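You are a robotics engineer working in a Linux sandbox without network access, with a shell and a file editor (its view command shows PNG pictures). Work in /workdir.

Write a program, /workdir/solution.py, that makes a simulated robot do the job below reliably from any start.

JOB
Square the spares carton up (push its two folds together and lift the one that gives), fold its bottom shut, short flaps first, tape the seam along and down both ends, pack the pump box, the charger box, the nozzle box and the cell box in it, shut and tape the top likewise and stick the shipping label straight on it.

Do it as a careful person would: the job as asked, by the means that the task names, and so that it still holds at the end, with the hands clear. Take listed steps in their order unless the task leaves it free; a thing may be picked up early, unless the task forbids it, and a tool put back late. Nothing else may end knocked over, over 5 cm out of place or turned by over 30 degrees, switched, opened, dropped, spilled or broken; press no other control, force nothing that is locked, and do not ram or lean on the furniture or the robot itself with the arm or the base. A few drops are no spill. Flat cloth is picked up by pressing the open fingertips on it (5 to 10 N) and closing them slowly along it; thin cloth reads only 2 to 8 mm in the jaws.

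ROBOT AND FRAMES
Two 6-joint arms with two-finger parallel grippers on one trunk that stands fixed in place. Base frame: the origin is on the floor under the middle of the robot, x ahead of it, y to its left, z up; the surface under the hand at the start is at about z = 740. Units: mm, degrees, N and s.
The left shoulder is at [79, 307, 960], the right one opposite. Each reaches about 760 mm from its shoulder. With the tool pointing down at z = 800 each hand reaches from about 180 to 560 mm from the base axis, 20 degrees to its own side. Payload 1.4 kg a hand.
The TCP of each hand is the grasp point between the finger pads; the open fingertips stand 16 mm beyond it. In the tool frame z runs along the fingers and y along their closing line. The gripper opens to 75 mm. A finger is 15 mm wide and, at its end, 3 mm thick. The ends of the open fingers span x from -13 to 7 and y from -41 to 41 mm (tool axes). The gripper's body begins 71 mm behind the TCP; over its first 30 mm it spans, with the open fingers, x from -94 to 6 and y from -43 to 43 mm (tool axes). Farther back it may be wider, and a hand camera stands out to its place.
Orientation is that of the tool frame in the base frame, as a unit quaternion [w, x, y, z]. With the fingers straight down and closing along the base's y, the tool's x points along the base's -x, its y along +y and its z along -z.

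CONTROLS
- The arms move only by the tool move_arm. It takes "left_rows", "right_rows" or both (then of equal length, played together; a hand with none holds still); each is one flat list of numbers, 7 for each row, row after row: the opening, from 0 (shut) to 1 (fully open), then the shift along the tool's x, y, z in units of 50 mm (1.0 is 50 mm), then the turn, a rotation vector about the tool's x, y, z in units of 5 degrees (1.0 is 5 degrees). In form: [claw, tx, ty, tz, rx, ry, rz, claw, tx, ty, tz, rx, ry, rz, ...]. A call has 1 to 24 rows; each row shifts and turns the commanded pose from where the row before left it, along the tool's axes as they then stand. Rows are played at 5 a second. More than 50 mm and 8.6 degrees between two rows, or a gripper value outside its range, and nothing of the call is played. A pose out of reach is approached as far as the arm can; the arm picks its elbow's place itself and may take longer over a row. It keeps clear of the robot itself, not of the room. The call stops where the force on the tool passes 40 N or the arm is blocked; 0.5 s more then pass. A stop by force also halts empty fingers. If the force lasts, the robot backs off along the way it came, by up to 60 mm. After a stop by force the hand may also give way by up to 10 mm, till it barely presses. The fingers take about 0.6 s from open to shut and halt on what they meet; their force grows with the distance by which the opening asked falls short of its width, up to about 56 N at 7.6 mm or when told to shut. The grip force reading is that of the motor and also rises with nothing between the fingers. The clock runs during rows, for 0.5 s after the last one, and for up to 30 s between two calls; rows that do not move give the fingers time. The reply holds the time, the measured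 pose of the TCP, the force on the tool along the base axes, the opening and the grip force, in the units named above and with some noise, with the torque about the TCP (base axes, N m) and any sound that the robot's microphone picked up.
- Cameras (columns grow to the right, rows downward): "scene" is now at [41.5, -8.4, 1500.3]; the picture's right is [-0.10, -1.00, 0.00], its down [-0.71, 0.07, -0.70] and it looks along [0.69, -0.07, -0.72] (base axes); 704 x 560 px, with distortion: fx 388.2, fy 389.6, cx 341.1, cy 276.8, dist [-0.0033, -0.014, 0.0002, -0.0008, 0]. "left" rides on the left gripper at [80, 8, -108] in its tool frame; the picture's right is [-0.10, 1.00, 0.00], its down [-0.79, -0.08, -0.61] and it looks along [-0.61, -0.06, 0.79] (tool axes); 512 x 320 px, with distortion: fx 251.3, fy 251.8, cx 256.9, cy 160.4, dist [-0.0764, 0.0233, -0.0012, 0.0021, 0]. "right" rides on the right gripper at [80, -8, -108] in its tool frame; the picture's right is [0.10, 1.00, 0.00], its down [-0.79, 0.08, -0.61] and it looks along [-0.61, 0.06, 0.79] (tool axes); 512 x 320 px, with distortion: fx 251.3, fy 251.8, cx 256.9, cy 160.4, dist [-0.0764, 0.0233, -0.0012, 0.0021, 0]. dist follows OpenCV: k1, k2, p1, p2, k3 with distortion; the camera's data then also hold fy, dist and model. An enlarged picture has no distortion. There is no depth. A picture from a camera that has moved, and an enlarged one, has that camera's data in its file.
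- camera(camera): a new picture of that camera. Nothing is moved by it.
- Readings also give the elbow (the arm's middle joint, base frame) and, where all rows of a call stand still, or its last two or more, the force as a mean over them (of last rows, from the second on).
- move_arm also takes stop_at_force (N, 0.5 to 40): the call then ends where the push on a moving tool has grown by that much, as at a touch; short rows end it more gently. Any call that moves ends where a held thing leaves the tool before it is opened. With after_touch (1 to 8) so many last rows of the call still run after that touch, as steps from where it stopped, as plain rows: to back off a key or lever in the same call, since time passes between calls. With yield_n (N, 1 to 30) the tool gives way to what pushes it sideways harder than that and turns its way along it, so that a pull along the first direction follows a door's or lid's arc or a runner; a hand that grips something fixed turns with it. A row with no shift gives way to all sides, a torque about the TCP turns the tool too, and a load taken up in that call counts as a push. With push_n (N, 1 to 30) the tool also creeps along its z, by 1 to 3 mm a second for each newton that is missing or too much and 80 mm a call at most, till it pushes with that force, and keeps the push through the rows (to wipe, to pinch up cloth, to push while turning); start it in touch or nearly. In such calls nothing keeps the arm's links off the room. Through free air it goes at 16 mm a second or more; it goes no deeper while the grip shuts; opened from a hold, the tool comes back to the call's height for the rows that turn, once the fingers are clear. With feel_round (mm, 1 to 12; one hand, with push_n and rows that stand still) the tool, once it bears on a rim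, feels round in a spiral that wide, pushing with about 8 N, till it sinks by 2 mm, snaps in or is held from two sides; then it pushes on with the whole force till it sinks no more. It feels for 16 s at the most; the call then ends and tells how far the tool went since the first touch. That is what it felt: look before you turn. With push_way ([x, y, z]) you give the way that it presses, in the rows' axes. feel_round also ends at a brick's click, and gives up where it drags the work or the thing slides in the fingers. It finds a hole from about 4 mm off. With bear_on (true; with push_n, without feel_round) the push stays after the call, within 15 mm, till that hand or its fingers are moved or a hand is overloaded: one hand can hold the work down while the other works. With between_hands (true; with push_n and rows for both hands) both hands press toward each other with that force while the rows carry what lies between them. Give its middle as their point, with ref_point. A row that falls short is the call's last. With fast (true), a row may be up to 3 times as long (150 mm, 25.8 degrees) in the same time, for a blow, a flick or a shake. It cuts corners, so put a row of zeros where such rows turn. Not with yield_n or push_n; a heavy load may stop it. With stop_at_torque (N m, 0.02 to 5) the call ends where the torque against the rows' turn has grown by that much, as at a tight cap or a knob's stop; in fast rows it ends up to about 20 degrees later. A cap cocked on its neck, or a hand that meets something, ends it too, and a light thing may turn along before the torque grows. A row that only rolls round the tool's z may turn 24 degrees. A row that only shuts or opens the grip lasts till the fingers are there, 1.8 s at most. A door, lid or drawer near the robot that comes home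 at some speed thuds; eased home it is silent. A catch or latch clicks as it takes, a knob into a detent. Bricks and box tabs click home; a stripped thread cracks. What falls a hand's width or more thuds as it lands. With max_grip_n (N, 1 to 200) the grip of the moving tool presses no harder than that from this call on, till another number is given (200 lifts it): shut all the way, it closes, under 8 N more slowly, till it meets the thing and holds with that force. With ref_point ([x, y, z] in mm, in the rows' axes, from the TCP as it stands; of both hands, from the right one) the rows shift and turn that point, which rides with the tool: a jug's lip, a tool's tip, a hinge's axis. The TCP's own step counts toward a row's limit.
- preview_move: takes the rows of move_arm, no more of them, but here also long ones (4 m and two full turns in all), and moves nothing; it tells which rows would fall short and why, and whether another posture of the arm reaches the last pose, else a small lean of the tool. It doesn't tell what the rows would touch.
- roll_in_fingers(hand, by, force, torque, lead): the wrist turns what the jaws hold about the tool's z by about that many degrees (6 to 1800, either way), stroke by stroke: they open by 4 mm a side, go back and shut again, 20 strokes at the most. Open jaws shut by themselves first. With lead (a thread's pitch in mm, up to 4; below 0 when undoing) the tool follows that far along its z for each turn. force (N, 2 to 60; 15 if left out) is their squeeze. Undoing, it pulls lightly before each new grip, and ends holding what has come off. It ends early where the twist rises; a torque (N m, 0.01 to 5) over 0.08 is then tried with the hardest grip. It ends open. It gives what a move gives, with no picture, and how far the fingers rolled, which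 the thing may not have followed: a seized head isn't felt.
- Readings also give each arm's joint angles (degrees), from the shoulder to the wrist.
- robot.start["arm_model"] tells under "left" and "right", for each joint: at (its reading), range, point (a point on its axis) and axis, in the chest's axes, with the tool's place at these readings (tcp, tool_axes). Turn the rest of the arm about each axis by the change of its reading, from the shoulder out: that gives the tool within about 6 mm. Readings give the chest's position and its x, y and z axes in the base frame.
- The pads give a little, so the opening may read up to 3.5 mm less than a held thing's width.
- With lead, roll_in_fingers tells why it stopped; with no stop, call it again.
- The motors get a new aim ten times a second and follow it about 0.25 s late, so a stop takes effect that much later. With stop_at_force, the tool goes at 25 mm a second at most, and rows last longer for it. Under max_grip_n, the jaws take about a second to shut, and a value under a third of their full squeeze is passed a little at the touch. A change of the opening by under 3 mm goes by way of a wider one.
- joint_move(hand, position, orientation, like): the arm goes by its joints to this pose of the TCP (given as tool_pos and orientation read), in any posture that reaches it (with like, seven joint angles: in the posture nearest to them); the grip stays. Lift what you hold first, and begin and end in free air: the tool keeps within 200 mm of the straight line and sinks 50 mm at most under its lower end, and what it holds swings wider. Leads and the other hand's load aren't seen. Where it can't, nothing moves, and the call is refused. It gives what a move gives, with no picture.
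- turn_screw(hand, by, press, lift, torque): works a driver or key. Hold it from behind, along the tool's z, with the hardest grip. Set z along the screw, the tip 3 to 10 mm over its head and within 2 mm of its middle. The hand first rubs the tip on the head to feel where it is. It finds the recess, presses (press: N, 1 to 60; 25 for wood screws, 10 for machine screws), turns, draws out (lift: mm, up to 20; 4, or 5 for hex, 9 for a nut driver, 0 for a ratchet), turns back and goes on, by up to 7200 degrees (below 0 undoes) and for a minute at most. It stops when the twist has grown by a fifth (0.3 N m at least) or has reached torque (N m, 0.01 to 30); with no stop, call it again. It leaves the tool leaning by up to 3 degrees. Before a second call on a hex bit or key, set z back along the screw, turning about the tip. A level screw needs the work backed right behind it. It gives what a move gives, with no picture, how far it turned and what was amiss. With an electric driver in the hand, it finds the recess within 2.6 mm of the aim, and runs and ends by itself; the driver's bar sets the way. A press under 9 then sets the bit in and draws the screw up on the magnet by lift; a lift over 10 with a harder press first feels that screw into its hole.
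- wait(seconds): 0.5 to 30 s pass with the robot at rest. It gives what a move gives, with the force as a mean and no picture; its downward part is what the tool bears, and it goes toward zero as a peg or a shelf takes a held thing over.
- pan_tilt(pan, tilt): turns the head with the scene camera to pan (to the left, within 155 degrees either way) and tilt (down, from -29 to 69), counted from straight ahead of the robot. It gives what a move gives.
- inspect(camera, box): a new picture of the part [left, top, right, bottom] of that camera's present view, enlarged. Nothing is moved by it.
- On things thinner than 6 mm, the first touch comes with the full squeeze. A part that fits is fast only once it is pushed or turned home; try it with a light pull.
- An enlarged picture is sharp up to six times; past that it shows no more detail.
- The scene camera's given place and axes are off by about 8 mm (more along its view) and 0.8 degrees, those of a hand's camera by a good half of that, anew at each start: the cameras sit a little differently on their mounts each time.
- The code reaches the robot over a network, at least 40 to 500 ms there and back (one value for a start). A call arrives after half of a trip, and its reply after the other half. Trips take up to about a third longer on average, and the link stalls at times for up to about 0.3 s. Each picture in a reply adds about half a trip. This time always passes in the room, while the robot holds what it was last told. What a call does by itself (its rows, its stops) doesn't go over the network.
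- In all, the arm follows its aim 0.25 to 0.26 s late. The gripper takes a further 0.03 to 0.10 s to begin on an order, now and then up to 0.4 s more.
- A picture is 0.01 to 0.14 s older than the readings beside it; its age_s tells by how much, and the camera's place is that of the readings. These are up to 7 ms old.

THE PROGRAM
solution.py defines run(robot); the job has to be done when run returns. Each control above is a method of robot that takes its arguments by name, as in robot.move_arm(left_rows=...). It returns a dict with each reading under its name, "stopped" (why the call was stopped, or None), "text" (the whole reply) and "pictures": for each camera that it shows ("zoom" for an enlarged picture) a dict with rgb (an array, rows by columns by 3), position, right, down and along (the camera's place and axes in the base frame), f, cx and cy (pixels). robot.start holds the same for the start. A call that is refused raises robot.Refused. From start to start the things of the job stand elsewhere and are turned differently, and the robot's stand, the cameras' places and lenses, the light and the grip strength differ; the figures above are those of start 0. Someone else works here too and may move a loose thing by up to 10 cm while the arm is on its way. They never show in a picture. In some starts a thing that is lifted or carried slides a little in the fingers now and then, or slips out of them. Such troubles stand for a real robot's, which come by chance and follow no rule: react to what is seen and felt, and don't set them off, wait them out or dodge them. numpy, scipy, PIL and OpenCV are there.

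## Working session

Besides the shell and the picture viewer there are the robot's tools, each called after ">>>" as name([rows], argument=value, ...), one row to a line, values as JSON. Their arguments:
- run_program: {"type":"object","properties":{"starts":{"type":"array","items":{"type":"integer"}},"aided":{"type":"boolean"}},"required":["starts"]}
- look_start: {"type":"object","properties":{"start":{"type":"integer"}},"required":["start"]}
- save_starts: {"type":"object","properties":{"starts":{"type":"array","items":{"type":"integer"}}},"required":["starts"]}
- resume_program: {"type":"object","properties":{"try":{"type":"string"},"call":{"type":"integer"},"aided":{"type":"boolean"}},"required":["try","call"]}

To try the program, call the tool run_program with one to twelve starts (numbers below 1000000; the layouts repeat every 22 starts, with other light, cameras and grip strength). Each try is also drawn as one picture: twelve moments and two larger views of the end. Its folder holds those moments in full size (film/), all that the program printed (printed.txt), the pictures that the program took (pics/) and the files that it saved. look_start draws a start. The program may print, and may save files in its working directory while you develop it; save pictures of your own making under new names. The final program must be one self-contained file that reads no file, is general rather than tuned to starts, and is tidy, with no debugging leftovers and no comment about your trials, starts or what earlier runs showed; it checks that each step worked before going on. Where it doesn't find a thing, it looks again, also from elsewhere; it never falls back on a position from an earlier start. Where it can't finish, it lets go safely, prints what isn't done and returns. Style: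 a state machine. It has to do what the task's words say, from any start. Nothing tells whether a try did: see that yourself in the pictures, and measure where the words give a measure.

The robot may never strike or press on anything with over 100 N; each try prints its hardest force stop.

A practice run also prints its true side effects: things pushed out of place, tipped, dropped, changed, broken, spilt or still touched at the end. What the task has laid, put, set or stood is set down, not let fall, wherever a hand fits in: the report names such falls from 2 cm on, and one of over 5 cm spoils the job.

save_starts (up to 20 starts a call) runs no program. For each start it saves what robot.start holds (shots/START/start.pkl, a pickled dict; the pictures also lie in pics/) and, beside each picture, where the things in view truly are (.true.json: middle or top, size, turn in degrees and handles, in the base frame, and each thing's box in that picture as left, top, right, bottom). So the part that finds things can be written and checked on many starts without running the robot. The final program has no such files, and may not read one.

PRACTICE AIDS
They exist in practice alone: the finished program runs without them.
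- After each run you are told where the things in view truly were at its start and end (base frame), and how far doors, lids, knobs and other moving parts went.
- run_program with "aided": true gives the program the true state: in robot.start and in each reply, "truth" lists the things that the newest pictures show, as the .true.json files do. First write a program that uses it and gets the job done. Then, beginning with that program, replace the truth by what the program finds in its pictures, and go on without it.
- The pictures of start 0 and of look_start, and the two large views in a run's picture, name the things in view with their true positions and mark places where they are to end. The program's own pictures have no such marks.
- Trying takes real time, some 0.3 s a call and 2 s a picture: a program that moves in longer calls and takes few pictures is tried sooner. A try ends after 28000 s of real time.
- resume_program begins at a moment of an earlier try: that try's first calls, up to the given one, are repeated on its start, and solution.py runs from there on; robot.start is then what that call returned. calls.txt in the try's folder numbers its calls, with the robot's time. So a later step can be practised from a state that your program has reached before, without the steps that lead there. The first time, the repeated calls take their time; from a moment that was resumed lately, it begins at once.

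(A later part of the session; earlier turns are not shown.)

```bash
cd /workdir; sed -n 441,868p src/6_job.py
```

```text
        return self.crease_short

    def fold_long(self):
        """Turns the carton to where both hands have room for taping, and folds the long flaps."""
        carton = self.carton = self.eyes.carton(self.carton)
        if self.plan_taping(carton)[0] > 2:
            yaws = np.arange(22, 44, 2.5)
            costs = [min(self.plan_taping(carton.moved(*self.swivel_goal(), yaw))[0], 50) for yaw in yaws]
            best = yaws[1 + np.convolve(costs, (1, 2, 1), "valid").argmin()]
            if abs(best - carton.yaw) > 3:
                self.swivel_carton(best)
                return self.fold_long
        if min(carton.flaps[side] for side in LONG_FLAPS) < 38:
            self.fold_pair(LONG_FLAPS, 62, 0.45, 84)
            return self.fold_long
        return self.fetch_gun

    def swivel_goal(self):
        """As near its spot as the carton gets by being pushed lengthwise."""
        centre, along = self.carton.centre[:2], self.carton.along[:2]
        return centre + along * np.clip((self.spot - centre) @ along, -50, 50)

    def swivel_carton(self, yaw):
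        """Turns the carton on the table by pushing its end walls near opposite corners."""
        carton, room, touches = self.carton, self.room(), {self.left: [], self.right: []}
        shift, yaw = self.swivel_goal() - carton.centre[:2], yaw + math.copysign(3, yaw - carton.yaw)
        for share in np.linspace(0, 1, 4):
            moved = carton.moved(*(carton.centre[:2] + shift * share), carton.yaw + (yaw - carton.yaw) * share)
            for arm in touches:
                into = -moved.along * arm.side
                point = moved.centre - into * (HALF_LENGTH + CARD / 2) + UP * 22
                point -= moved.across * arm.side * math.copysign(52, yaw - carton.yaw)
                touches[arm].append(Touch(point, into, into * 0.3, room + moved.blocks()))
        plans = self.pair("swivel", touches[self.left], touches[self.right])
        self.engage(plans, touches)
        self.play(plans, "swivel")
        self.carton = moved
        self.let_go({arm: moved.along * arm.side for arm in plans})
        self.park()

    # ---- taking things up and putting them down

    def grip_cost(self, arm, name, thing, grip):
        """How tight it is to take or lay a thing there with that grip."""
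        q = arm.joints(*grip.tool_pose(thing.centre, thing.axes))
        both = np.array([q, arm.shifted(q, UP * 50)])
        return arm.cost(both, both, self.room(name) + self.carton.blocks(), opening=grip.width + 26).max()

    def take(self, arm, name, grip):
        thing = self.lying[name]
        q = arm.joints(*grip.tool_pose(thing.centre, thing.axes))
        arm.opening = arm.width = grip.width + 26
        self.travel(arm, arm.shifted(q, UP * 50))
        self.body.trim(arm, q)
        self.close_on(arm, name, grip)
        del self.lying[name]
        self.body.move({arm: arm.bearing(arm.shifted(q, UP * 25))}, pace=8.0)

    def close_on(self, arm, name, grip):
        opening = arm.opening
        self.body.grip(arm, 0.0, 200 if name == "gun" else 35)
        self.trace("grip", name, arm.width)
        if not -4.5 < arm.width - grip.width < 3:
            self.body.grip(arm, opening)
            raise Trouble(f"the {name} is not between the fingers")
        self.grips[arm], arm.load = grip, grip.load

    def release(self, arm, play):
        width = self.grips[arm].width
        self.grips[arm], arm.load = None, NO_LOAD
        self.body.grip(arm, width + play)

    def lay(self, arm, name, thing):
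        q = arm.joints(*self.grips[arm].tool_pose(thing.centre, thing.axes))
        self.travel(arm, arm.shifted(q, UP * 25))
        self.trace("load", name)
        self.body.move({arm: [arm.bearing(q), arm.shifted(q, -UP * 3)]}, pace=5.0)
        self.release(arm, 26)
        self.lying[name] = thing
        self.body.move({arm: arm.shifted(q, UP * 50)})

    # ---- packing

    def pack(self):
        """Puts the next box into the carton; the left hand brings it nearer first if need be."""
        name = next((name for name in BOX_SIZES if name not in self.packed), None)
        if name is None:
            return self.fold_short
        self.carton = self.eyes.carton(self.carton)
        box = self.lying[name] = self.eyes.box(name, self.lying[name])
        grips = self.packing_grips(name)
        grip = min(grips, key=lambda grip: self.grip_cost(self.right, name, box, grip))
        if self.grip_cost(self.right, name, box, grip) > 2:
            self.bring_nearer(name, grips)
            return self.pack
        way = self.way_in(grip, self.lane(name))
        self.take(self.right, name, grip)
        self.travel(self.right, way[0])
        self.set_in(name, way, self.go_in(way))
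        return {"pump": self.centre_pump, "charger": self.make_room}.get(name, self.pack)

    def packing_grips(self, name):
        return [box_grip(name, 0, side, 14 if name in ("nozzle", "cell") else 20) for side in (1, -1)]

    def lane(self, name):
        across, height = LANES[name]
        x, y, _ = self.carton.centre + self.carton.across * across
        return box_block(name, x, y, self.carton.yaw + 90, TABLE_Z + 2 * CARD + height)

    def way_in(self, grip, place):
        """The roomiest way down between the flaps to a box's place, which may be reached either way round."""
        arm, carton, options = self.right, self.carton, []
        blocks = self.room() + carton.blocks()
        outward = np.cross(place.centre - arm.base, UP)
        highest = carton.top[2] + FLAP + 45 - place.centre[2]
        heights = np.append(np.linspace(highest, 48, 6), (28, 10, 0))
        inward = -carton.across * ((place.centre - carton.centre) @ carton.across)
        centres = place.centre + heights[:, None] * UP + np.interp(heights, (48, 80), (0, 0.7))[:, None] * inward
        for end_for_end, lean in itertools.product((0, 180), (0, 12, 24)):
            axes = turn(outward, np.interp(heights, (highest / 2, highest), (0, lean))) @ place.axes
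            way = arm.joints(*grip.tool_pose(centres, axes @ yawed(end_for_end)))
            cost = arm.cost(way[:-1], way[:-1], blocks, opening=grip.width).max()
            options.append((cost + lean / 100 + abs(way[-1, 5]) / 100, way))
        cost, way = min(options, key=lambda option: option[0])
        self.note("in", {arm: Plan(way, way, arm.pose(way)[1], cost)})
        if cost > ROOMY:
            raise Trouble("no way into the carton")
        return way

    def go_in(self, way):
        """Goes down to where the hand is still clear of the packed boxes; tells how it has to be aimed off there."""
        self.body.move({self.right: self.right.bearing(way[:-4])}, pace=12.0, settle=0)
        return self.body.trim(self.right, way[-4])

    def go_down(self, way, offset):
        """Goes the rest of the way in, and makes sure that nothing held the hand up."""
        arm = self.right
        self.body.move({arm: arm.bearing(arm.shifted(way[-3:-1], offset))}, pace=6.0)
        miss = arm.pose(way[-2])[0] - arm.pose()[0]
        if miss[2] > -6:
            self.body.move({arm: arm.shifted(arm.told, miss.clip(-4, 4) * (1, 1, 0))}, pace=6.0, settle=1)
            self.body.move({arm: arm.shifted(arm.told, UP * (min(miss[2], 3) - 12))}, pace=5.0)
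        if arm.pose()[0][2] > arm.pose(way[-1])[0][2] + 7:
            self.come_out(way)
            raise Trouble("something is in the way inside the carton")

    def come_out(self, way):
        arm = self.right
        self.body.move({arm: arm.shifted(arm.told, UP * 28)}, pace=7.0, settle=0)
        self.body.move({arm: arm.bearing(way[-4::-1])}, pace=12.0, settle=0)

    def set_in(self, name, way, offset):
        self.go_down(way, offset)
        self.trace("set", name)
        self.release(self.right, 10 if name == "nozzle" else 16)
        self.packed[name] = self.lane(name)
        self.come_out(way)
        self.park(self.right)

    def centre_pump(self):
        """The pump box, the longest, must lie midway, out of the sweep of both short flaps."""
        arm, carton = self.right, self.eyes.carton(self.carton)
        self.carton, grip = carton, self.packing_grips("pump")[0]
        pump, goal = self.eyes.packed_box("pump", self.packed["pump"], carton), self.lane("pump")
        self.packed["pump"] = pump
        across, along, _ = (pump.centre - goal.centre) @ carton.axes
        twist = wrap(heading(pump.axes[:, 0]) - heading(goal.axes[:, 0]), 180)
        self.trace("pump", across, along, twist)
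        patience = 0.5 * self.visits["centre_pump"]
        if abs(along) < 2 + patience and abs(twist) < 4 + patience and -6 - patience < across < 15:
            return self.pack
        way = self.way_in(grip, pump._replace(centre=pump.centre - carton.along * along / 2))
        arm.opening = arm.width = grip.width + 24
        self.travel(arm, way[0])
        offset = self.go_in(way)
        self.go_down(way, offset)
        self.close_on(arm, "pump", grip)
        place, axes = arm.pose()
        shift = (goal.centre - pump.centre) * (1, 1, 0)
        way[-4:] = arm.joints(place + shift + vec(48, 28, 10, 0)[:, None] * UP, yawed(-twist) @ axes)
        self.body.move({arm: arm.bearing(arm.shifted(arm.read, offset + UP * 20))}, pace=6.0, settle=0)
        self.set_in("pump", way, self.body.trim(arm, way[-3]))
        return self.centre_pump

    def make_room(self):
        """The fingers go down between the first two boxes and open, which pushes these to the walls."""
        arm, carton = self.right, self.eyes.carton(self.carton)
        self.carton = carton
        way = self.way_in(self.packing_grips("nozzle")[0], self.lane("nozzle"))
        way = arm.shifted(way, UP * 4)
        arm.opening = 0.0
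        self.travel(arm, way[0])
        self.go_down(way, self.go_in(way))
        for arm.opening in (*range(10, 67, 7), 50):
            self.body.move({arm: arm.told}, settle=1)
        self.come_out(way)
        self.park(arm)
        return self.pack

    def bring_nearer(self, name, packing_grips):
        """The left hand lays a box where the right one can take it."""
        left, box = self.left, self.lying[name]
        near_edge, blocks = self.leaflet[0] - 354, self.room(name)[1:] + self.carton.blocks()
        places = []
        for x, y, yaw in itertools.product(range(60, 300, 30), range(150, 390, 30), range(0, 180, 30)):
            place = box_block(name, near_edge + x, self.carton.centre[1] + y, yaw)
            gap = gaps_to_blocks(placed(string_of_balls(-AHEAD * 35, AHEAD * 35, 3, 25), place.centre, place.axes),
                                 blocks).min()
            if gap > 15 and np.linalg.norm((place.centre - self.right.base)[:2]) < 520:
                cost = min(self.grip_cost(self.right, name, place, grip) for grip in packing_grips)
                places.append((cost + math.exp(-gap / 15), place))
        grips = [box_grip(name, lean, side, 18) for lean in range(-45, 46, 15) for side in (1, -1)]
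        grips = sorted((self.grip_cost(left, name, box, grip) + abs(grip.axes[0, 2]) / 3, k, grip)
                       for k, grip in enumerate(grips))
        options = [(taking + there + self.grip_cost(left, name, turned, grip), grip, turned)
                   for taking, _, grip in grips[:4] for there, place in sorted(places, key=lambda p: p[0])[:15]
                   for turned in (place, place._replace(axes=place.axes @ yawed(180)))]
        cost, grip, place = min(options, key=lambda option: option[0], default=(1e6, None, None))
        self.note("ferry", {left: Plan(0, 0, [box.axes @ grip.axes, place.axes @ grip.axes], cost)})
        if cost > ROOMY:
            raise Trouble(f"no way to bring the {name} box nearer")
        self.take(left, name, grip)
        self.lay(left, name, place)
        self.park(left)

    # ---- the tape gun

    def gun_cost(self, gun, grip):
        return self.grip_cost(self.right, "gun", gun, grip)

    def gun_rest(self):
        """A place near its own where the gun lies so that the hand can take it either way round."""
        home, room, options = self.gun_home, self.room("gun")[1:], []
        roll = home.centre + home.axes @ ROLL
        for dx, dy, yaw in itertools.product(range(-120, 21, 20), range(-20, 81, 25), range(30, 101, 10)):
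            gun = Gun(*(roll + vec(dx, dy, 0) - yawed(yaw) @ ROLL)[:2], yaw)
            balls = placed(GUN_BALLS, gun.centre, gun.axes)
            gap = min(gaps_to_blocks(balls, room).min(), gaps_to_balls(balls, vec(*self.spot, TABLE_Z, 200)[None]).min())
            cost = self.gun_cost(gun, TAPING_GRIP) + math.exp(min(10, (15 - gap) / 15))
            options.append((cost + abs(yaw - home.yaw) / 400 - dx / 1000, gun))
        return min(options, key=lambda option: option[0])[1]

    def move_gun(self, goal):
        """Lifts the gun a little and lays it elsewhere."""
        if self.grips[self.right] is None:
            gun = self.lying["gun"]
            self.take(self.right, "gun", min(CARRYING_GRIPS, key=lambda grip: self.gun_cost(gun, grip)
                                             + self.gun_cost(goal, grip)))
        self.lay(self.right, "gun", goal)
        self.park()

    def fetch_gun(self):
        """Takes the gun with the hand's camera toward the roll; it is turned first if the wrist can't do that."""
        if self.grips[self.right] is TAPING_GRIP:
            return self.tape
        if self.grips[self.right] is None:
            gun = self.lying["gun"] = self.eyes.gun(self.lying["gun"])
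            if self.gun_cost(gun, TAPING_GRIP) < 1.5:
                self.take(self.right, "gun", TAPING_GRIP)
                return self.tape
        self.move_gun(self.gun_rest())
        return self.fetch_gun

    def tape(self):
        """The left hand holds the flaps shut while the roller goes up one end, along the seam and down the other."""
        left, right, body = self.left, self.right, self.body
        self.park(left)
        carton = self.carton = self.eyes.carton(self.carton)
        _, steps = self.plan_taping(carton)
        self.note("tape", {left: steps["hold"][1]})
        self.note("anchor", {left: steps["anchor"][1]})
        touches, hold = steps["hold"]
        self.engage({left: hold}, {left: touches})
        for q, touch in zip(hold.pressing, touches):
            left.opening = touch.opening
            body.move({left: q}, pace=8.0)
        carton = self.carton = self.eyes.carton(carton.folded(far=90, near=90))
        if min(carton.flaps[side] for side in LONG_FLAPS) < 78:
            raise Trouble("the long flaps are not held shut")
        first = self.roller_path(carton, UP_THE_END[:1])[0][0]
        self.travel(right, first)
        offset = body.trim(right, first)
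        offset += carton.across * ((carton.top - self.eyes.roller()) @ carton.across)

        def roll(stations):
            free, pressing = self.roller_path(carton, stations, offset)
            for q in right.bearing(free) + pressing - free:
                body.sounds = ""
                body.move({right: q}, pace=8.0, settle=1)
                self.trace("roll")

        roll(UP_THE_END + ON_TO_THE_TOP)
        left.opening = FULL_OPENING
        self.let_go({left: UP})
        touches, anchor = steps["anchor"]
        self.engage({left: anchor}, {left: touches})
        self.play({left: anchor}, "anchor")
        roll(ALONG_THE_TOP + DOWN_THE_END + OFF_THE_END)
        self.let_go({left: UP})
        return self.put_gun_down

    def put_gun_down(self):
        self.park(self.left)
        self.move_gun(self.gun_rest())
        return self.lay_down if self.carton.stilts else self.put_gun_back

    def put_gun_back(self):
        gun, home = self.eyes.gun(self.lying["gun"]), self.gun_home
        self.lying["gun"] = gun
        if np.linalg.norm(gun.centre - home.centre) < 25 and abs(wrap(gun.yaw - home.yaw)) < 12:
            return self.fetch_label
        self.move_gun(home)
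        return self.put_gun_back

    def roller_path(self, carton, stations, offset=NO_FORCE):
        """The right arm's joints, without and with the push, that take the gun's roller through stations."""
        free, pressing = [], []
        for along, up, tilt, push_along, push_up in stations:
            axes = taping_axes(carton.along, tilt)
            roller = carton.top + carton.along * along + UP * up + offset
            free.append(self.right.joints(*TAPING_GRIP.tool_pose(roller - axes @ ROLLER, axes)))
            pressing.append(free[-1] + self.right.give(free[-1], roller, carton.along * push_along + UP * push_up))
        return np.array(free), np.array(pressing)

    def plan_taping(self, carton):
        """The cost of taping a carton that stands so, and the left hand's touches and plans for it."""
        shut = carton.folded(**dict.fromkeys(SIDES, 90))
        room, held, self.right.load = self.room("gun"), self.right.load, TAPING_GRIP.load
        cost, swept = 0.0, {}
        for name, stations in (("hold", UP_THE_END + ON_TO_THE_TOP), ("anchor", ALONG_THE_TOP + DOWN_THE_END)):
            free, pressing = self.roller_path(carton, stations)
            cost += self.right.cost(free, pressing, room, opening=22).max()
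            swept[name] = thinned(self.right.balls(free, 22)[0])
        self.right.load = held
        blocks = room + shut.blocks()
        hold = [Touch(carton.top + carton.along * 75 + UP * up, -UP, -UP * force, blocks, opening)
                for up, force, opening in ((60, 0, 75), (30, 7, 72), (0, 16, 62))]
        leans = itertools.product(range(-56, 57, 7), (-1, 1))
        choices = np.array([tool_axes(turn(carton.across, lean) @ -UP, carton.across * sign) for lean, sign in leans])
        steps = {"hold": (hold, self.left.plan(hold, choices, [swept["hold"]] * 3, swivel=0))}
        for along, across in ((72, 54), (80, 66)):
            point = carton.top + carton.along * along + carton.across * across
            anchor = [Touch(point, -UP, carton.along * 2 - UP * 17, blocks)]
            plan = self.left.plan(anchor, None, [swept["anchor"]])
            if "anchor" not in steps or plan.cost + 0.3 < steps["anchor"][1].cost:
                steps["anchor"] = anchor, plan
        self.costs = cost, steps["hold"][1].cost, steps["anchor"][1].cost
        return cost + sum(plan.cost for _, plan in steps.values()), steps

    # ---- the label

    def fetch_label(self):
        """Pinches the end of the label that stands out from the feeder, and draws the label off."""
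        arm, room = self.left, self.room() + self.carton.blocks()
        label = self.label = self.eyes.label(self.label)
        inward = label.axes[:, 0]
        tip = label.centre - inward * (LABEL_SIZE[0] / 2 - PINCH)
        options = []
        for pitch, side in itertools.product((6, 12, 18), (1, -1)):
            axes = tool_axes(turn(label.axes[:, 1], pitch) @ inward, UP * side)
            way = arm.joints(tip - axes @ FINGERTIP - inward * vec(45, 25, 0)[:, None], axes)
            options.append((arm.cost(way, way, room, opening=24).max() + abs(pitch - 12) / 50, way))
        cost, way = min(options, key=lambda option: option[0])
        self.note("label", {arm: Plan(way, way, arm.pose(way)[1], cost)})
        if cost > ROOMY:
            raise Trouble("the label is out of reach")
        arm.opening = arm.width = 24.0
        self.travel(arm, way[0])
        self.body.trim(arm, way[1])
        self.body.trim(arm, way[2])
        self.body.grip(arm, 0.0, 20)
        self.body.move({arm: [arm.shifted(way[2], (UP * 0.3 - inward) * far) for far in (10, 40, 100)]}, pace=5.0)
        self.body.move({arm: arm.shifted(arm.told, UP * 70)})
        return self.stick_label

    def stick_label(self):
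        """Lays the label on from its free end; the right hand holds that down while the left one draws off."""
        left, right, body = self.left, self.right, self.body
        carton = self.carton = self.eyes.carton(self.carton)
        forward, free = -carton.along, LABEL_SIZE[0] - PINCH
        tip = carton.top + carton.across * LABEL_ASIDE - forward * (LABEL_SIZE[0] / 2 - PINCH)
        heights = vec(95, 70, 62, 54, 45, 35, 25, 16, 10)
        slack = np.minimum(24, free - np.sqrt(free ** 2 - heights ** 2))
        axes = tool_axes(turn(np.cross(UP, forward), 24) @ forward, UP * np.sign(left.pose()[1][2, 1]))
        way = left.joints(tip + heights[:, None] * UP + slack[:, None] * forward - axes @ FINGERTIP, axes)
        blocks = self.room() + carton.blocks()
        hold = [Touch(tip + forward * 70, -UP, -UP * 7, blocks)]
        plan = right.plan(hold, None, [thinned(left.balls(way[-1])[0])])
        self.note("stick", {left: Plan(way, way, [axes], left.cost(way[:-2], way[:-2], blocks).max()), right: plan})
        left.load = Load(string_of_balls(FINGERTIP, FINGERTIP + vec(0, -np.sign(axes[2, 1]) * 35, 70), 3, 30), 0, 0 * UP)
        self.travel(left, way[0])
        left.load = NO_LOAD
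        body.move({left: left.shifted(way[1:], body.trim(left, way[0]))}, pace=4.0)
        self.engage({right: plan}, {right: hold})
        self.play({right: plan}, "label")
        body.grip(left, 8.0)
        body.move({left: left.shifted(left.told, -forward * 45)}, pace=4.0)
        self.let_go({left: UP, right: UP})
        self.park()
        return self.press_label

    def press_label(self):
        """Dabs the label down from end to end with the open fingertips."""
        arm, carton = self.right, self.eyes.carton(self.carton)
        self.carton, label = carton, self.eyes.stuck_label(carton)
        blocks = self.room() + carton.blocks()
        touches = [Touch(label.centre + label.axes[:, 0] * along, -UP, -UP * 8, blocks, 40.0)
                   for along in np.linspace(-49, 49, 8)]
        leans = itertools.product(range(-30, 31, 10), (-1, 1))
        choices = np.array([tool_axes(turn(carton.across, lean) @ -UP, carton.across * sign) for lean, sign in leans])
        plan = arm.plan(touches, choices, swivel=10)
        self.note("dab", {arm: plan})
        self.engage({arm: plan}, {arm: touches})
        for free, pressing in zip(plan.free, plan.pressing):
            above = arm.shifted(free, UP * 9)
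            self.body.move({arm: [above, pressing]}, pace=8.0, settle=3)
            self.trace("dab")
            self.body.move({arm: above}, pace=10.0, settle=1)
        self.let_go({arm: UP})
        self.park()
        return None

    def trace(self, *words):
        pass


def total_cost(plans):
    return sum(plan.cost for plan in plans.values())
```

```bash
cd /workdir; cat dev/hooks.py dev/mock.py dev/build.py dev/t36.py; ls dev
```

```text
# ================= DEV HOOKS
import pickle, time
np.set_printoptions(precision=1,suppress=True,linewidth=190)
class Proxy:
    def __init__(s,r): s.r=r;s.start=r.start;s.Refused=r.Refused;s.truth={};s.t=r.start.get('t',0);s.n=0;s.last=r.start;s.eat(r.start)
    def eat(s,x):
        s.t=x.get('t',s.t);s.last=x
        if 'truth' in x:
            T=x['truth'];T=T['things'] if isinstance(T,dict) else T
            s.fresh=set()
            for t in T: s.truth[t['name']]=dict(t,at=s.t)
        if x.get('stopped'): print('  !! stop',s.t,x['stopped'][:75],x.get('left_contact_force'),x.get('right_contact_force'))
        for l in x.get('text','').split('\n'):
            if 'out of reach' in l: print('  !!',l[:200])
        return x
    def __getattr__(s,k):
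        f=getattr(s.r,k)
        def g(**kw): s.n+=1;return s.eat(f(**kw))
        return g
def dump(o,seen):
    if isinstance(o,(Proxy,)): return ('@proxy',)
    if o is NO_LOAD: return ('@noload',)
    if o is TAPING_GRIP: return ('@tg',)
    if isinstance(o,Arm) and id(o) in seen: return ('@arm',o.name)
    if isinstance(o,Body) and id(o) in seen: return ('@body',)
    if isinstance(o,tuple) and hasattr(o,'_fields'): return ('@nt',type(o).__name__,[dump(v,seen) for v in o])
    if isinstance(o,Counter): return o
    if isinstance(o,dict): return ('@dict',[(dump(k,seen),dump(v,seen)) for k,v in o.items()])
    if isinstance(o,(list,tuple)): return ('@'+type(o).__name__,[dump(v,seen) for v in o])
    if type(o).__module__==Job.__module__ and hasattr(o,'__dict__'):
        seen.add(id(o));return ('@obj',type(o).__name__,{k:dump(v,seen) for k,v in o.__dict__.items()})
    return o
def undump(o,job,proxy):
    if not(isinstance(o,tuple) and o and isinstance(o[0],str) and o[0][0]=='@'): return o
    u=lambda v:undump(v,job,proxy);k=o[0]
    if k=='@proxy': return proxy
    if k=='@noload': return NO_LOAD
    if k=='@tg': return TAPING_GRIP
    if k=='@arm': return getattr(job.body,o[1])
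    if k=='@body': return job.body
    if k=='@nt': return globals()[o[1]](*map(u,o[2]))
    if k=='@dict': return {u(a):u(b) for a,b in o[1]}
    if k=='@list': return [u(v) for v in o[1]]
    if k=='@tuple': return tuple(u(v) for v in o[1])
    C=globals()[o[1]]
    x={'Job':job,'DevJob':job,'Body':job.body,'Eyes':job.eyes,'TruthEyes':job.eyes}.get(o[1]) or (getattr(job.body,o[2]['name']) if o[1]=='Arm' else C.__new__(C))
    for a,b in o[2].items(): setattr(x,a,u(b))
    return x
def tval(P,n):
    t=P.truth.get(n);return t
def true_carton(P,guess):
    t={k[14:]:v for k,v in P.truth.items() if k.startswith('spares carton') and 'centre' in v};c=lambda n:vec(*t[n]['centre'])
    if isinstance(guess,Tube):
        w=max((k for k in t if k.endswith('wall')),key=lambda k:t[k]['at']);ang=t[w]['now'] if 'back' not in w else 180-t[w]['now']
        if guess.shut:
            f=t[''];yaw=guess.yaw+wrap(f['yaw']+90-guess.yaw,90);return Tube(*c('')[:2],yaw,90,True)
        if '' in t: return Tube(*c('')[:2],t['']['yaw']+90,ang)
        k=Tube(0,0,heading(c('left top flap')-c('left bottom flap')),ang)
        return Tube(*(c('back wall')-k.slope()*2*HALF_WIDTH)[:2],k.yaw,ang)
    up='top' if not guess.stilts else 'bottom';new=max(v['at'] for v in t.values())
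    if t['']['at']<new-0.01: print('   (front wall is old)')
    yaw=guess.yaw+wrap(t['']['yaw']+90-guess.yaw,180);ex=yawed(yaw)[:,0];m=1 if (c('')-guess.centre)@ex<0 else -1
    C=c('')+ex*m*HALF_WIDTH;names={'left':'left','right':'right','front':'near' if m>0 else 'far','back':'far' if m>0 else 'near'}
    fl=dict(guess.flaps)
    for k,n in names.items():
        if f'{k} {up} flap' in t: fl[n]=t[f'{k} {up} flap']['now']
    return Carton(*C[:2],yaw,guess.stilts,fl)
def cstr(c):
    if isinstance(c,Tube): return 'tube %s yaw %.1f ang %.1f'%(c.foot[:2],c.yaw,c.angle)
    return 'carton %s yaw %.1f '%(c.centre[:2],c.yaw)+' '.join('%s %.0f'%(k[0],v) for k,v in c.flaps.items())
def brief(P):
    t={k[14:]:v for k,v in P.truth.items() if k.startswith('spares carton') and 'centre' in v}
    if not t: return ''
    new=max(v['at'] for v in t.values());t={k:v for k,v in t.items() if v['at']==new}
    s=' '.join('%s=%g'%(''.join(w[0] for w in k.split()),v['now']) for k,v in sorted(t.items()) if 'now' in v and abs(v['now'])>2.5 and k not in('back wall','right wall'))
    f=t.get('');return (('%s y%g t%g '%(f['centre'],f['yaw'],f['tilt'])) if f else '')+s+(' (old)' if new<P.t-0.01 else '')
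class TruthEyes(Eyes):
    def snap(s,P=None,kind='',guess=None,truth=None):
        r=s.body.robot
        if P is None: return s.body.take(r.camera(camera='scene'))
    def calibrate(s):
        b=s.body;b.take(b.robot.pan_tilt(pan=-12.0,tilt=50.0))
        for a in b.arms: a.opening=0.0
        b.move({a:PARKED for a in b.arms},pace=40.)
    def survey(s):
        s.snap()
        T=s.body.robot.truth;T.setdefault('carton leaflet',dict(centre=[686,-135,873],yaw=-90));T.setdefault('red tape gun',dict(centre=[494,-456,769],yaw=10));p=T['carton leaflet'];yaw=p['yaw']+90;f=vec(*p['centre'])-yawed(yaw)@vec(96,0,0)
        return (f[0],f[1],yaw),s.label(),{n:s.box(n) for n in BOX_SIZES}|dict(gun=s.gun()),true_carton(s.body.robot,Tube(0,0,0,0))
    def stuck_label(s,c):
        l=s.label();print('  label',(l.centre-c.top)@c.axes,heading(l.axes[:,0])-c.yaw);return l
    def label(s,guess=None):
        if guess: s.snap()
        t=s.body.robot.truth['shipping label'];return Block(vec(*t['centre']),yawed(t['yaw']+90),vec(57,38,0))
    def gun(s,guess=None):
        if guess: s.snap()
        t=s.body.robot.truth['red tape gun'];return Gun(*t['centre'][:2],t['yaw'])
    def box(s,n,guess=None):
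        if guess: s.snap()
        t=s.body.robot.truth[n+' box'];return box_block(n,*t['centre'][:2],t['yaw'])
    def packed_box(s,n,guess,carton):
        t=s.body.robot.truth[n+' box'];print('  packed',t['centre'],t['yaw'],t.get('tilt'),t['at']==s.body.robot.t);return box_block(n,*t['centre'][:2],t['yaw'],TABLE_Z+7)
    def carton(s,guess):
        r=s.snap();c=true_carton(s.body.robot,guess)
        if 'pictures' in r:
            p=r['pictures']['scene'];m=guess.middle() if isinstance(guess,Tube) else guess.top;d=m-p['position']
            u,v=[p['f']*(d@vec(*p[k]))/(d@vec(*p['along']))+p[o] for k,o in(('right','cx'),('down','cy'))]
            z=s.body.robot.inspect(camera='scene',box=[int(u-130),int(v-95),int(u+130),int(v+112)])['pictures']['zoom']
            pickle.dump((dict(p),dict(z),dump(guess,set()),dump(c,set()),[a.read for a in s.body.arms]),open('look_%06.1f.pkl'%s.body.robot.t,'wb'))
        print('  see',cstr(c),'|',brief(s.body.robot));return c
    tube=carton
    def roller(s):
        s.snap();A=s.body.right;o,G=TAPING_GRIP.thing_pose(*A.pose());t=s.body.robot.truth['red tape gun'];d=vec(*t['centre'])-o
        print('  gun true-read',d,t.get('tilt'),t.get('yaw'),heading(G[:,0]),math.degrees(math.acos(G[2,2])));return o+G@ROLLER+d*196/55*0+d
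class DevJob(Job):
    def note(s,what,plans):
        print('  plan',what,' '.join('%s %.2f (%d,%d)-(%d,%d)'%(a.name[0],p.cost,*[v for R in(p.axes[0],p.axes[-1]) for v in(heading(R[:,2]),-math.degrees(math.asin(R[2,2]*.99999)))]) for a,p in plans.items()))
    def trace(s,*w):
        if w[0]=='roll':
            if VERBOSE is not True and 'roll' not in VERBOSE: return
            A=s.right;o,G=TAPING_GRIP.thing_pose(*A.pose());ro=o+G@ROLLER;c=s.carton;t=s.body.robot.truth['red tape gun']
            print('    roll',(ro-c.top)@c.axes,'t %.0f'%math.degrees(math.atan2(-G[:,0]@c.along,-G[2,0])),'F',A.push(ro)@c.axes,'d',(vec(*t['centre'])-o)@c.axes if t['at']==s.body.robot.t else '',s.body.sounds[:30],brief(s.body.robot)[:26]);return
        if w[0] in('grip','set','load') and w[1]!='gun' and (VERBOSE is True or w[0] in VERBOSE):
            A=[a for a in s.body.arms if np.abs(a.told-PARKED).max()>8][-1];t=s.body.robot.truth.get(w[1]+' box');p,R=A.pose()
            if t: print('   ',*w,'tcp',p,'box-in-tool',(vec(*t['centre'])-p)@R,'dyaw %.1f'%wrap(t['yaw']-heading(R[:,0]),180),'tilt',t.get('tilt'),'F',A.push(p),'' if t['at']==s.body.robot.t else 'old')
            return
        if VERBOSE is True or w[0] in VERBOSE: print('   ',*['%.1f'%x if isinstance(x,float) else x for x in w],*['%s%s'%(a.name[0],a.push(a.tip())) for a in s.body.arms if np.abs(a.told-PARKED).max()>8],brief(s.body.robot))
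def patch(job):
    if hasattr(job,'boxes'):
        for g in(job.gun,job.gun_home):
            if g: g.centre=g.origin
        job.lying=dict(job.boxes)|(dict(gun=job.gun) if job.gun else {});job.grips[job.right]=TAPING_GRIP if job.grip else None;del job.boxes,job.grip,job.gun
def run(robot):
    P=Proxy(robot);job=DevJob(P)
    if TRUTH: job.eyes=TruthEyes(job.body)
    state=job.survey;saves=[]
    if RESUME:
        saves=[x for x in pickle.load(open(f'/workdir/runs/{RESUME}/states.pkl','rb')) if x[0]<=P.t+0.05]
        t,name,d,truth=saves.pop();undump(d,job,P);P.truth=truth|P.truth;state=getattr(job,STATE or name);job.body.take(robot.start);patch(job);print('resume',t,P.t,name)
    n=0;count={}
    try:
        while state and state.__name__!=UNTIL:
            saves.append((P.t,state.__name__,dump(job,set()),dict(P.truth)));pickle.dump(saves,open('states.pkl','wb'))
            count[state.__name__]=count.get(state.__name__,0)+1
            if count[state.__name__]>MAXREP: print('too many');break
            print('==',state.__name__,'t',P.t)
            state=job.step(state) if RECOVER else (job.visits.update([state.__name__]),state())[1]
    except Trouble as e:
        print('TROUBLE',e)
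    saves.append((P.t,state.__name__ if state else 'end',dump(job,set()),dict(P.truth)));pickle.dump(saves,open('states.pkl','wb'))
"""kinematic mock: python3 mock.py layouts... ; uses ../solution.py (dev build)"""
import sys,json,pickle,os,time,io,contextlib
os.chdir('/tmp');exec(compile(open('/workdir/solution.py').read(),'solution.py','exec'))
def layout(s):
    d={}
    for cam in ('left','right','scene'):
        T=json.load(open(f'/workdir/shots/{s}/pics/000_{cam}.true.json'));T=T['things'] if isinstance(T,dict) else T
        d.update({t['name']:t for t in T})
    f=f'/workdir/runs/039_start{s+22}/log.pkl'
    if os.path.exists(f): d.update(pickle.load(open(f,'rb'))['truth'])
    tb=true_carton(type('P',(),dict(truth={k:dict(v,at=0) for k,v in d.items()}))(),Tube(0,0,0,0))
    sh=d.get('folded teal t-shirt',dict(centre=[257,446]))['centre'];sx=round((sh[0]-7)/50)*50+7;sy=round((sh[1]+4)/50)*50-4
    d.setdefault('carton leaflet',dict(name='carton leaflet',centre=[sx+382,sy-631,873],yaw=-90))
    d.setdefault('red tape gun',dict(name='red tape gun',centre=[tb.foot[0]+69+(60 if s==8 else 0),tb.foot[1]-406,769],yaw=10))
    return d,tb
class Mock:
    class Refused(Exception): pass
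    def __init__(s,lay):
        s.A={n:Arm(n) for n in('left','right')};st=pickle.load(open(f'/workdir/shots/{lay}/start.pkl','rb'))
        s.q={n:np.delete(np.array(st[n+'_joint angles']),2) for n in s.A};s.w={n:75. for n in s.A};s.t=0;s.held={n:False for n in s.A};s.truth,s.tube=layout(lay);s.start=s.reply();s.start['truth']=list(s.truth.values())
    def reply(s):
        r=dict(t=round(s.t,1),stopped=None,text='')
        for n in s.A: r[n+'_joint angles']=np.insert(s.q[n],2,0).tolist();r[n+'_grip_width']=s.w[n]
        return r
    def move_arm(s,**k):
        for n,A in s.A.items():
            if n+'_rows' in k:
                p,R=A.pose(s.q[n]);rows=np.reshape(k[n+'_rows'],(-1,7));assert len(rows)<=24
                for r in rows:
                    assert np.linalg.norm(r[1:4])<=1 and np.linalg.norm(r[4:])*5<=8.6 and 0<=r[0]<=1,r
                    p=p+R@r[1:4]*50;R=R@rotation_of(r[4:]*5)
                s.q[n]=A.joints(p,R);s.w[n]=r[0]*75 if r[0] else (s.w[n]-26 if 'max_grip_n' in k else s.w[n] if s.held[n] else 0);s.held[n]=not r[0] and(s.held[n] or 'max_grip_n' in k)
                if 'max_grip_n' in k and not r[0]: pass
        s.t+=len(rows)*.2+.7;return s.reply()
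    def wait(s,seconds): s.t+=seconds;return s.reply()
    def __getattr__(s,k): return lambda **kw:s.reply()
class MockEyes(TruthEyes):
    def survey(s): r=TruthEyes.survey(s);return r[:3]+(s.body.robot.r.tube,)
    def carton(s,g): return g
    tube=carton
    def roller(s): o,G=TAPING_GRIP.thing_pose(*s.body.right.pose());return o+G@ROLLER
    def box(s,n,g=None): return g or TruthEyes.box(s,n)
    def stuck_label(s,c): return Block(c.top+c.across*LABEL_ASIDE,yawed(c.yaw-90),vec(57,38,0))
    def packed_box(s,n,g,c): return g
    def gun(s,g=None): return g or TruthEyes.gun(s)
if os.path.exists('/workdir/dev/mock_extra.py'): exec(open('/workdir/dev/mock_extra.py').read())
TruthEyes_=TruthEyes
def go(lay):
    P=Proxy(Mock(lay));job=DevJob(P);job.eyes=MockEyes(job.body);state=job.survey;out=[];t0=time.time();job.trace=lambda *a:None;job.mock=True
    job.note=(lambda w,p:out.append('%s:%s'%(w,'/'.join('%.1f'%min(x.cost,99) for x in p.values())))) if len(LAYS)>1 else job.note
    try:
        for _ in range(150):
            if not state or state.__name__==UNTIL: break
            job.visits[state.__name__]+=1;state=state()
    except Trouble as e: out.append('TROUBLE %s %s'%(state.__name__,e))
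    print(lay,job.spot,'%ds %dcalls %.0fcpu'%(P.t,P.n,time.time()-t0),' '.join(out),flush=True)
LAYS=[int(a) for a in sys.argv[1:]] or list(range(22))
if __name__=='__main__':
    if len(LAYS)==1: go(LAYS[0])
    else:
        import multiprocessing as mp
        with mp.Pool(2) as p: p.map(go,LAYS,1)
#!/usr/bin/env python3
"""build.py [final] [KEY=value ...]; at=RUN:state[:k] prints the call to resume from"""
import sys,glob,pickle,py_compile,os
src=''.join(open(f).read() for f in sorted(glob.glob('/workdir/src/[0-9]*.py')))
if 'final' in sys.argv:
    open('/workdir/solution.py','w').write(src.rstrip()+'\n')
else:
    o=dict(TRUTH='True',RESUME='None',STATE='None',UNTIL='None',VERBOSE='()',MAXREP='5',RECOVER='False');extra=''
    for a in sys.argv[1:]:
        k,v=a.split('=',1)
        if k=='at':
            run,st,*n=v.split(':');run=os.path.basename(glob.glob('/workdir/runs/'+run+'*')[0])
            t=[x[0] for x in pickle.load(open(f'/workdir/runs/{run}/states.pkl','rb')) if x[1]==st][int(n[0]) if n else 0]
            c=[l.split() for l in open(f'/workdir/runs/{run}/calls.txt')];c=[x for x in c if x and x[0].isdigit() and float(x[1])<=t+0.051]
            print('resume',run,'call',c[-1][0],c[-1][1],t);o['RESUME']=repr(run)
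        elif k=='x': extra+=open('/workdir/dev/'+v).read()
        elif k in('STATE','UNTIL'): o[k]=repr(v)
        elif k=='VERBOSE': o[k]='True' if v=='1' else repr(tuple(v.split(',')))
        else: o[k]=v
    open('/workdir/solution.py','w').write(src+''.join(f'{k}={v}\n' for k,v in o.items())+open('/workdir/dev/hooks.py').read()+extra)
py_compile.compile('/workdir/solution.py',doraise=True)
exec(open('/workdir/dev/t33.py').read().split("if __name__")[0])
def und(o):
    d=o[2]
    if o[1]=='Tube': return Tube(*d['foot'][:2],d['yaw'],d['angle'],d.get('shut',False))
    return Carton(*d['centre'][:2],d['yaw'],d['stilts'],dict(d['flaps'][1]),d.get('skew',0))
def cs(c): return np.r_[c.foot[:2],c.yaw,c.angle] if isinstance(c,Tube) else np.r_[c.centre[:2],c.yaw,c.skew,list(c.flaps.values())]
L=sorted(glob.glob('/workdir/runs/0*/look_*.pkl'));seen=[];D=[]
for f in L:
    p,z,g,t,q=pickle.load(open(f,'rb'));g,t=und(g),und(t)
    if any(len(cs(t))==len(s) and np.abs(cs(t)-s).max()<3 for s in seen): continue
    seen.append(cs(t));D.append((f,p,z,g,t,q))
tone=View(ideal(D[0][1]),np.zeros(6),None).tone;mount=np.zeros(6)
if os.path.exists('/tmp/mount.npy'): mount=np.load('/tmp/mount.npy')
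obs=[];out=[]
for f,p,z,g,t,q in D:
    t0=time.time();v=View(z,mount,tone)
    for n,qq in zip(('left','right'),q): v.hide(Arm(n).balls(qq,60)[0])
    c,u=v.find_tube(g,False) if isinstance(g,Tube) else v.find_carton(g.folded(left=92,right=92) if t.flaps["left"]>90 and t.flaps["right"]>90 else g,False,LONG_FLAPS if t.yaw>20 else SHORT_FLAPS if t.flaps["far"]<20 else ())
    print(f[14:17],f[-10:-4],'%.2f %.1fs'%(u,time.time()-t0),'true',cs(t).round().astype(int),'err',cs(c)-cs(t))
    a,b=(c.middle(),t.middle()) if isinstance(c,Tube) else (c.centre,t.centre)
    for k in(-120,120): obs.append((v,a+c.along*k,b+t.along*k))
    im=z['rgb'].copy();draw(im,v,c.sheets());out.append(cv2.resize(im,(300,239),interpolation=cv2.INTER_AREA))
r=least_squares(lambda m:np.concatenate([(w.pixels(P,m)-w.pixels(p))/w.scale(p) for w,p,P in obs]+[m/vec(8,8,10,.8,.8,.8)]),mount,loss='soft_l1');print(r.x);np.save('/tmp/mount.npy',r.x)
out+=[out[0]*0]*(-len(out)%5);cv2.imwrite('/tmp/m.png',np.vstack([np.hstack(out[i:i+5]) for i in range(0,len(out),5)])[...,::-1])
build.py
e1.py
e10.py
e11.py
e12.py
e13.py
e14.py
e15.py
e16.py
e17.py
e18.py
e19.py
e2.py
e20.py
e3.py
e4.py
e5.py
e6.py
e7.py
e8.py
e9.py
hooks.py
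k0.py
lastzoom.py
lib0.py
lib1.py
lib2.py
mk.sh
mock.py
mont.py
off.py
off0.py
src_bak1
t1.py
t10.py
t11.py
t2.py
t20.py
t21.py
t22.py
t23.py
t24.py
t3.py
t30.py
t31.py
t32.py
t33.py
t34.py
t35.py
t36.py
t4.py
t5.py
t6.py
t7.py
t8.py
t9.py
vis0.py
x_cal.py
x_fric.py
x_l.py
x_label.py
x_label2.py
x_pole.py
x_thr.py
x_zoom.py
```

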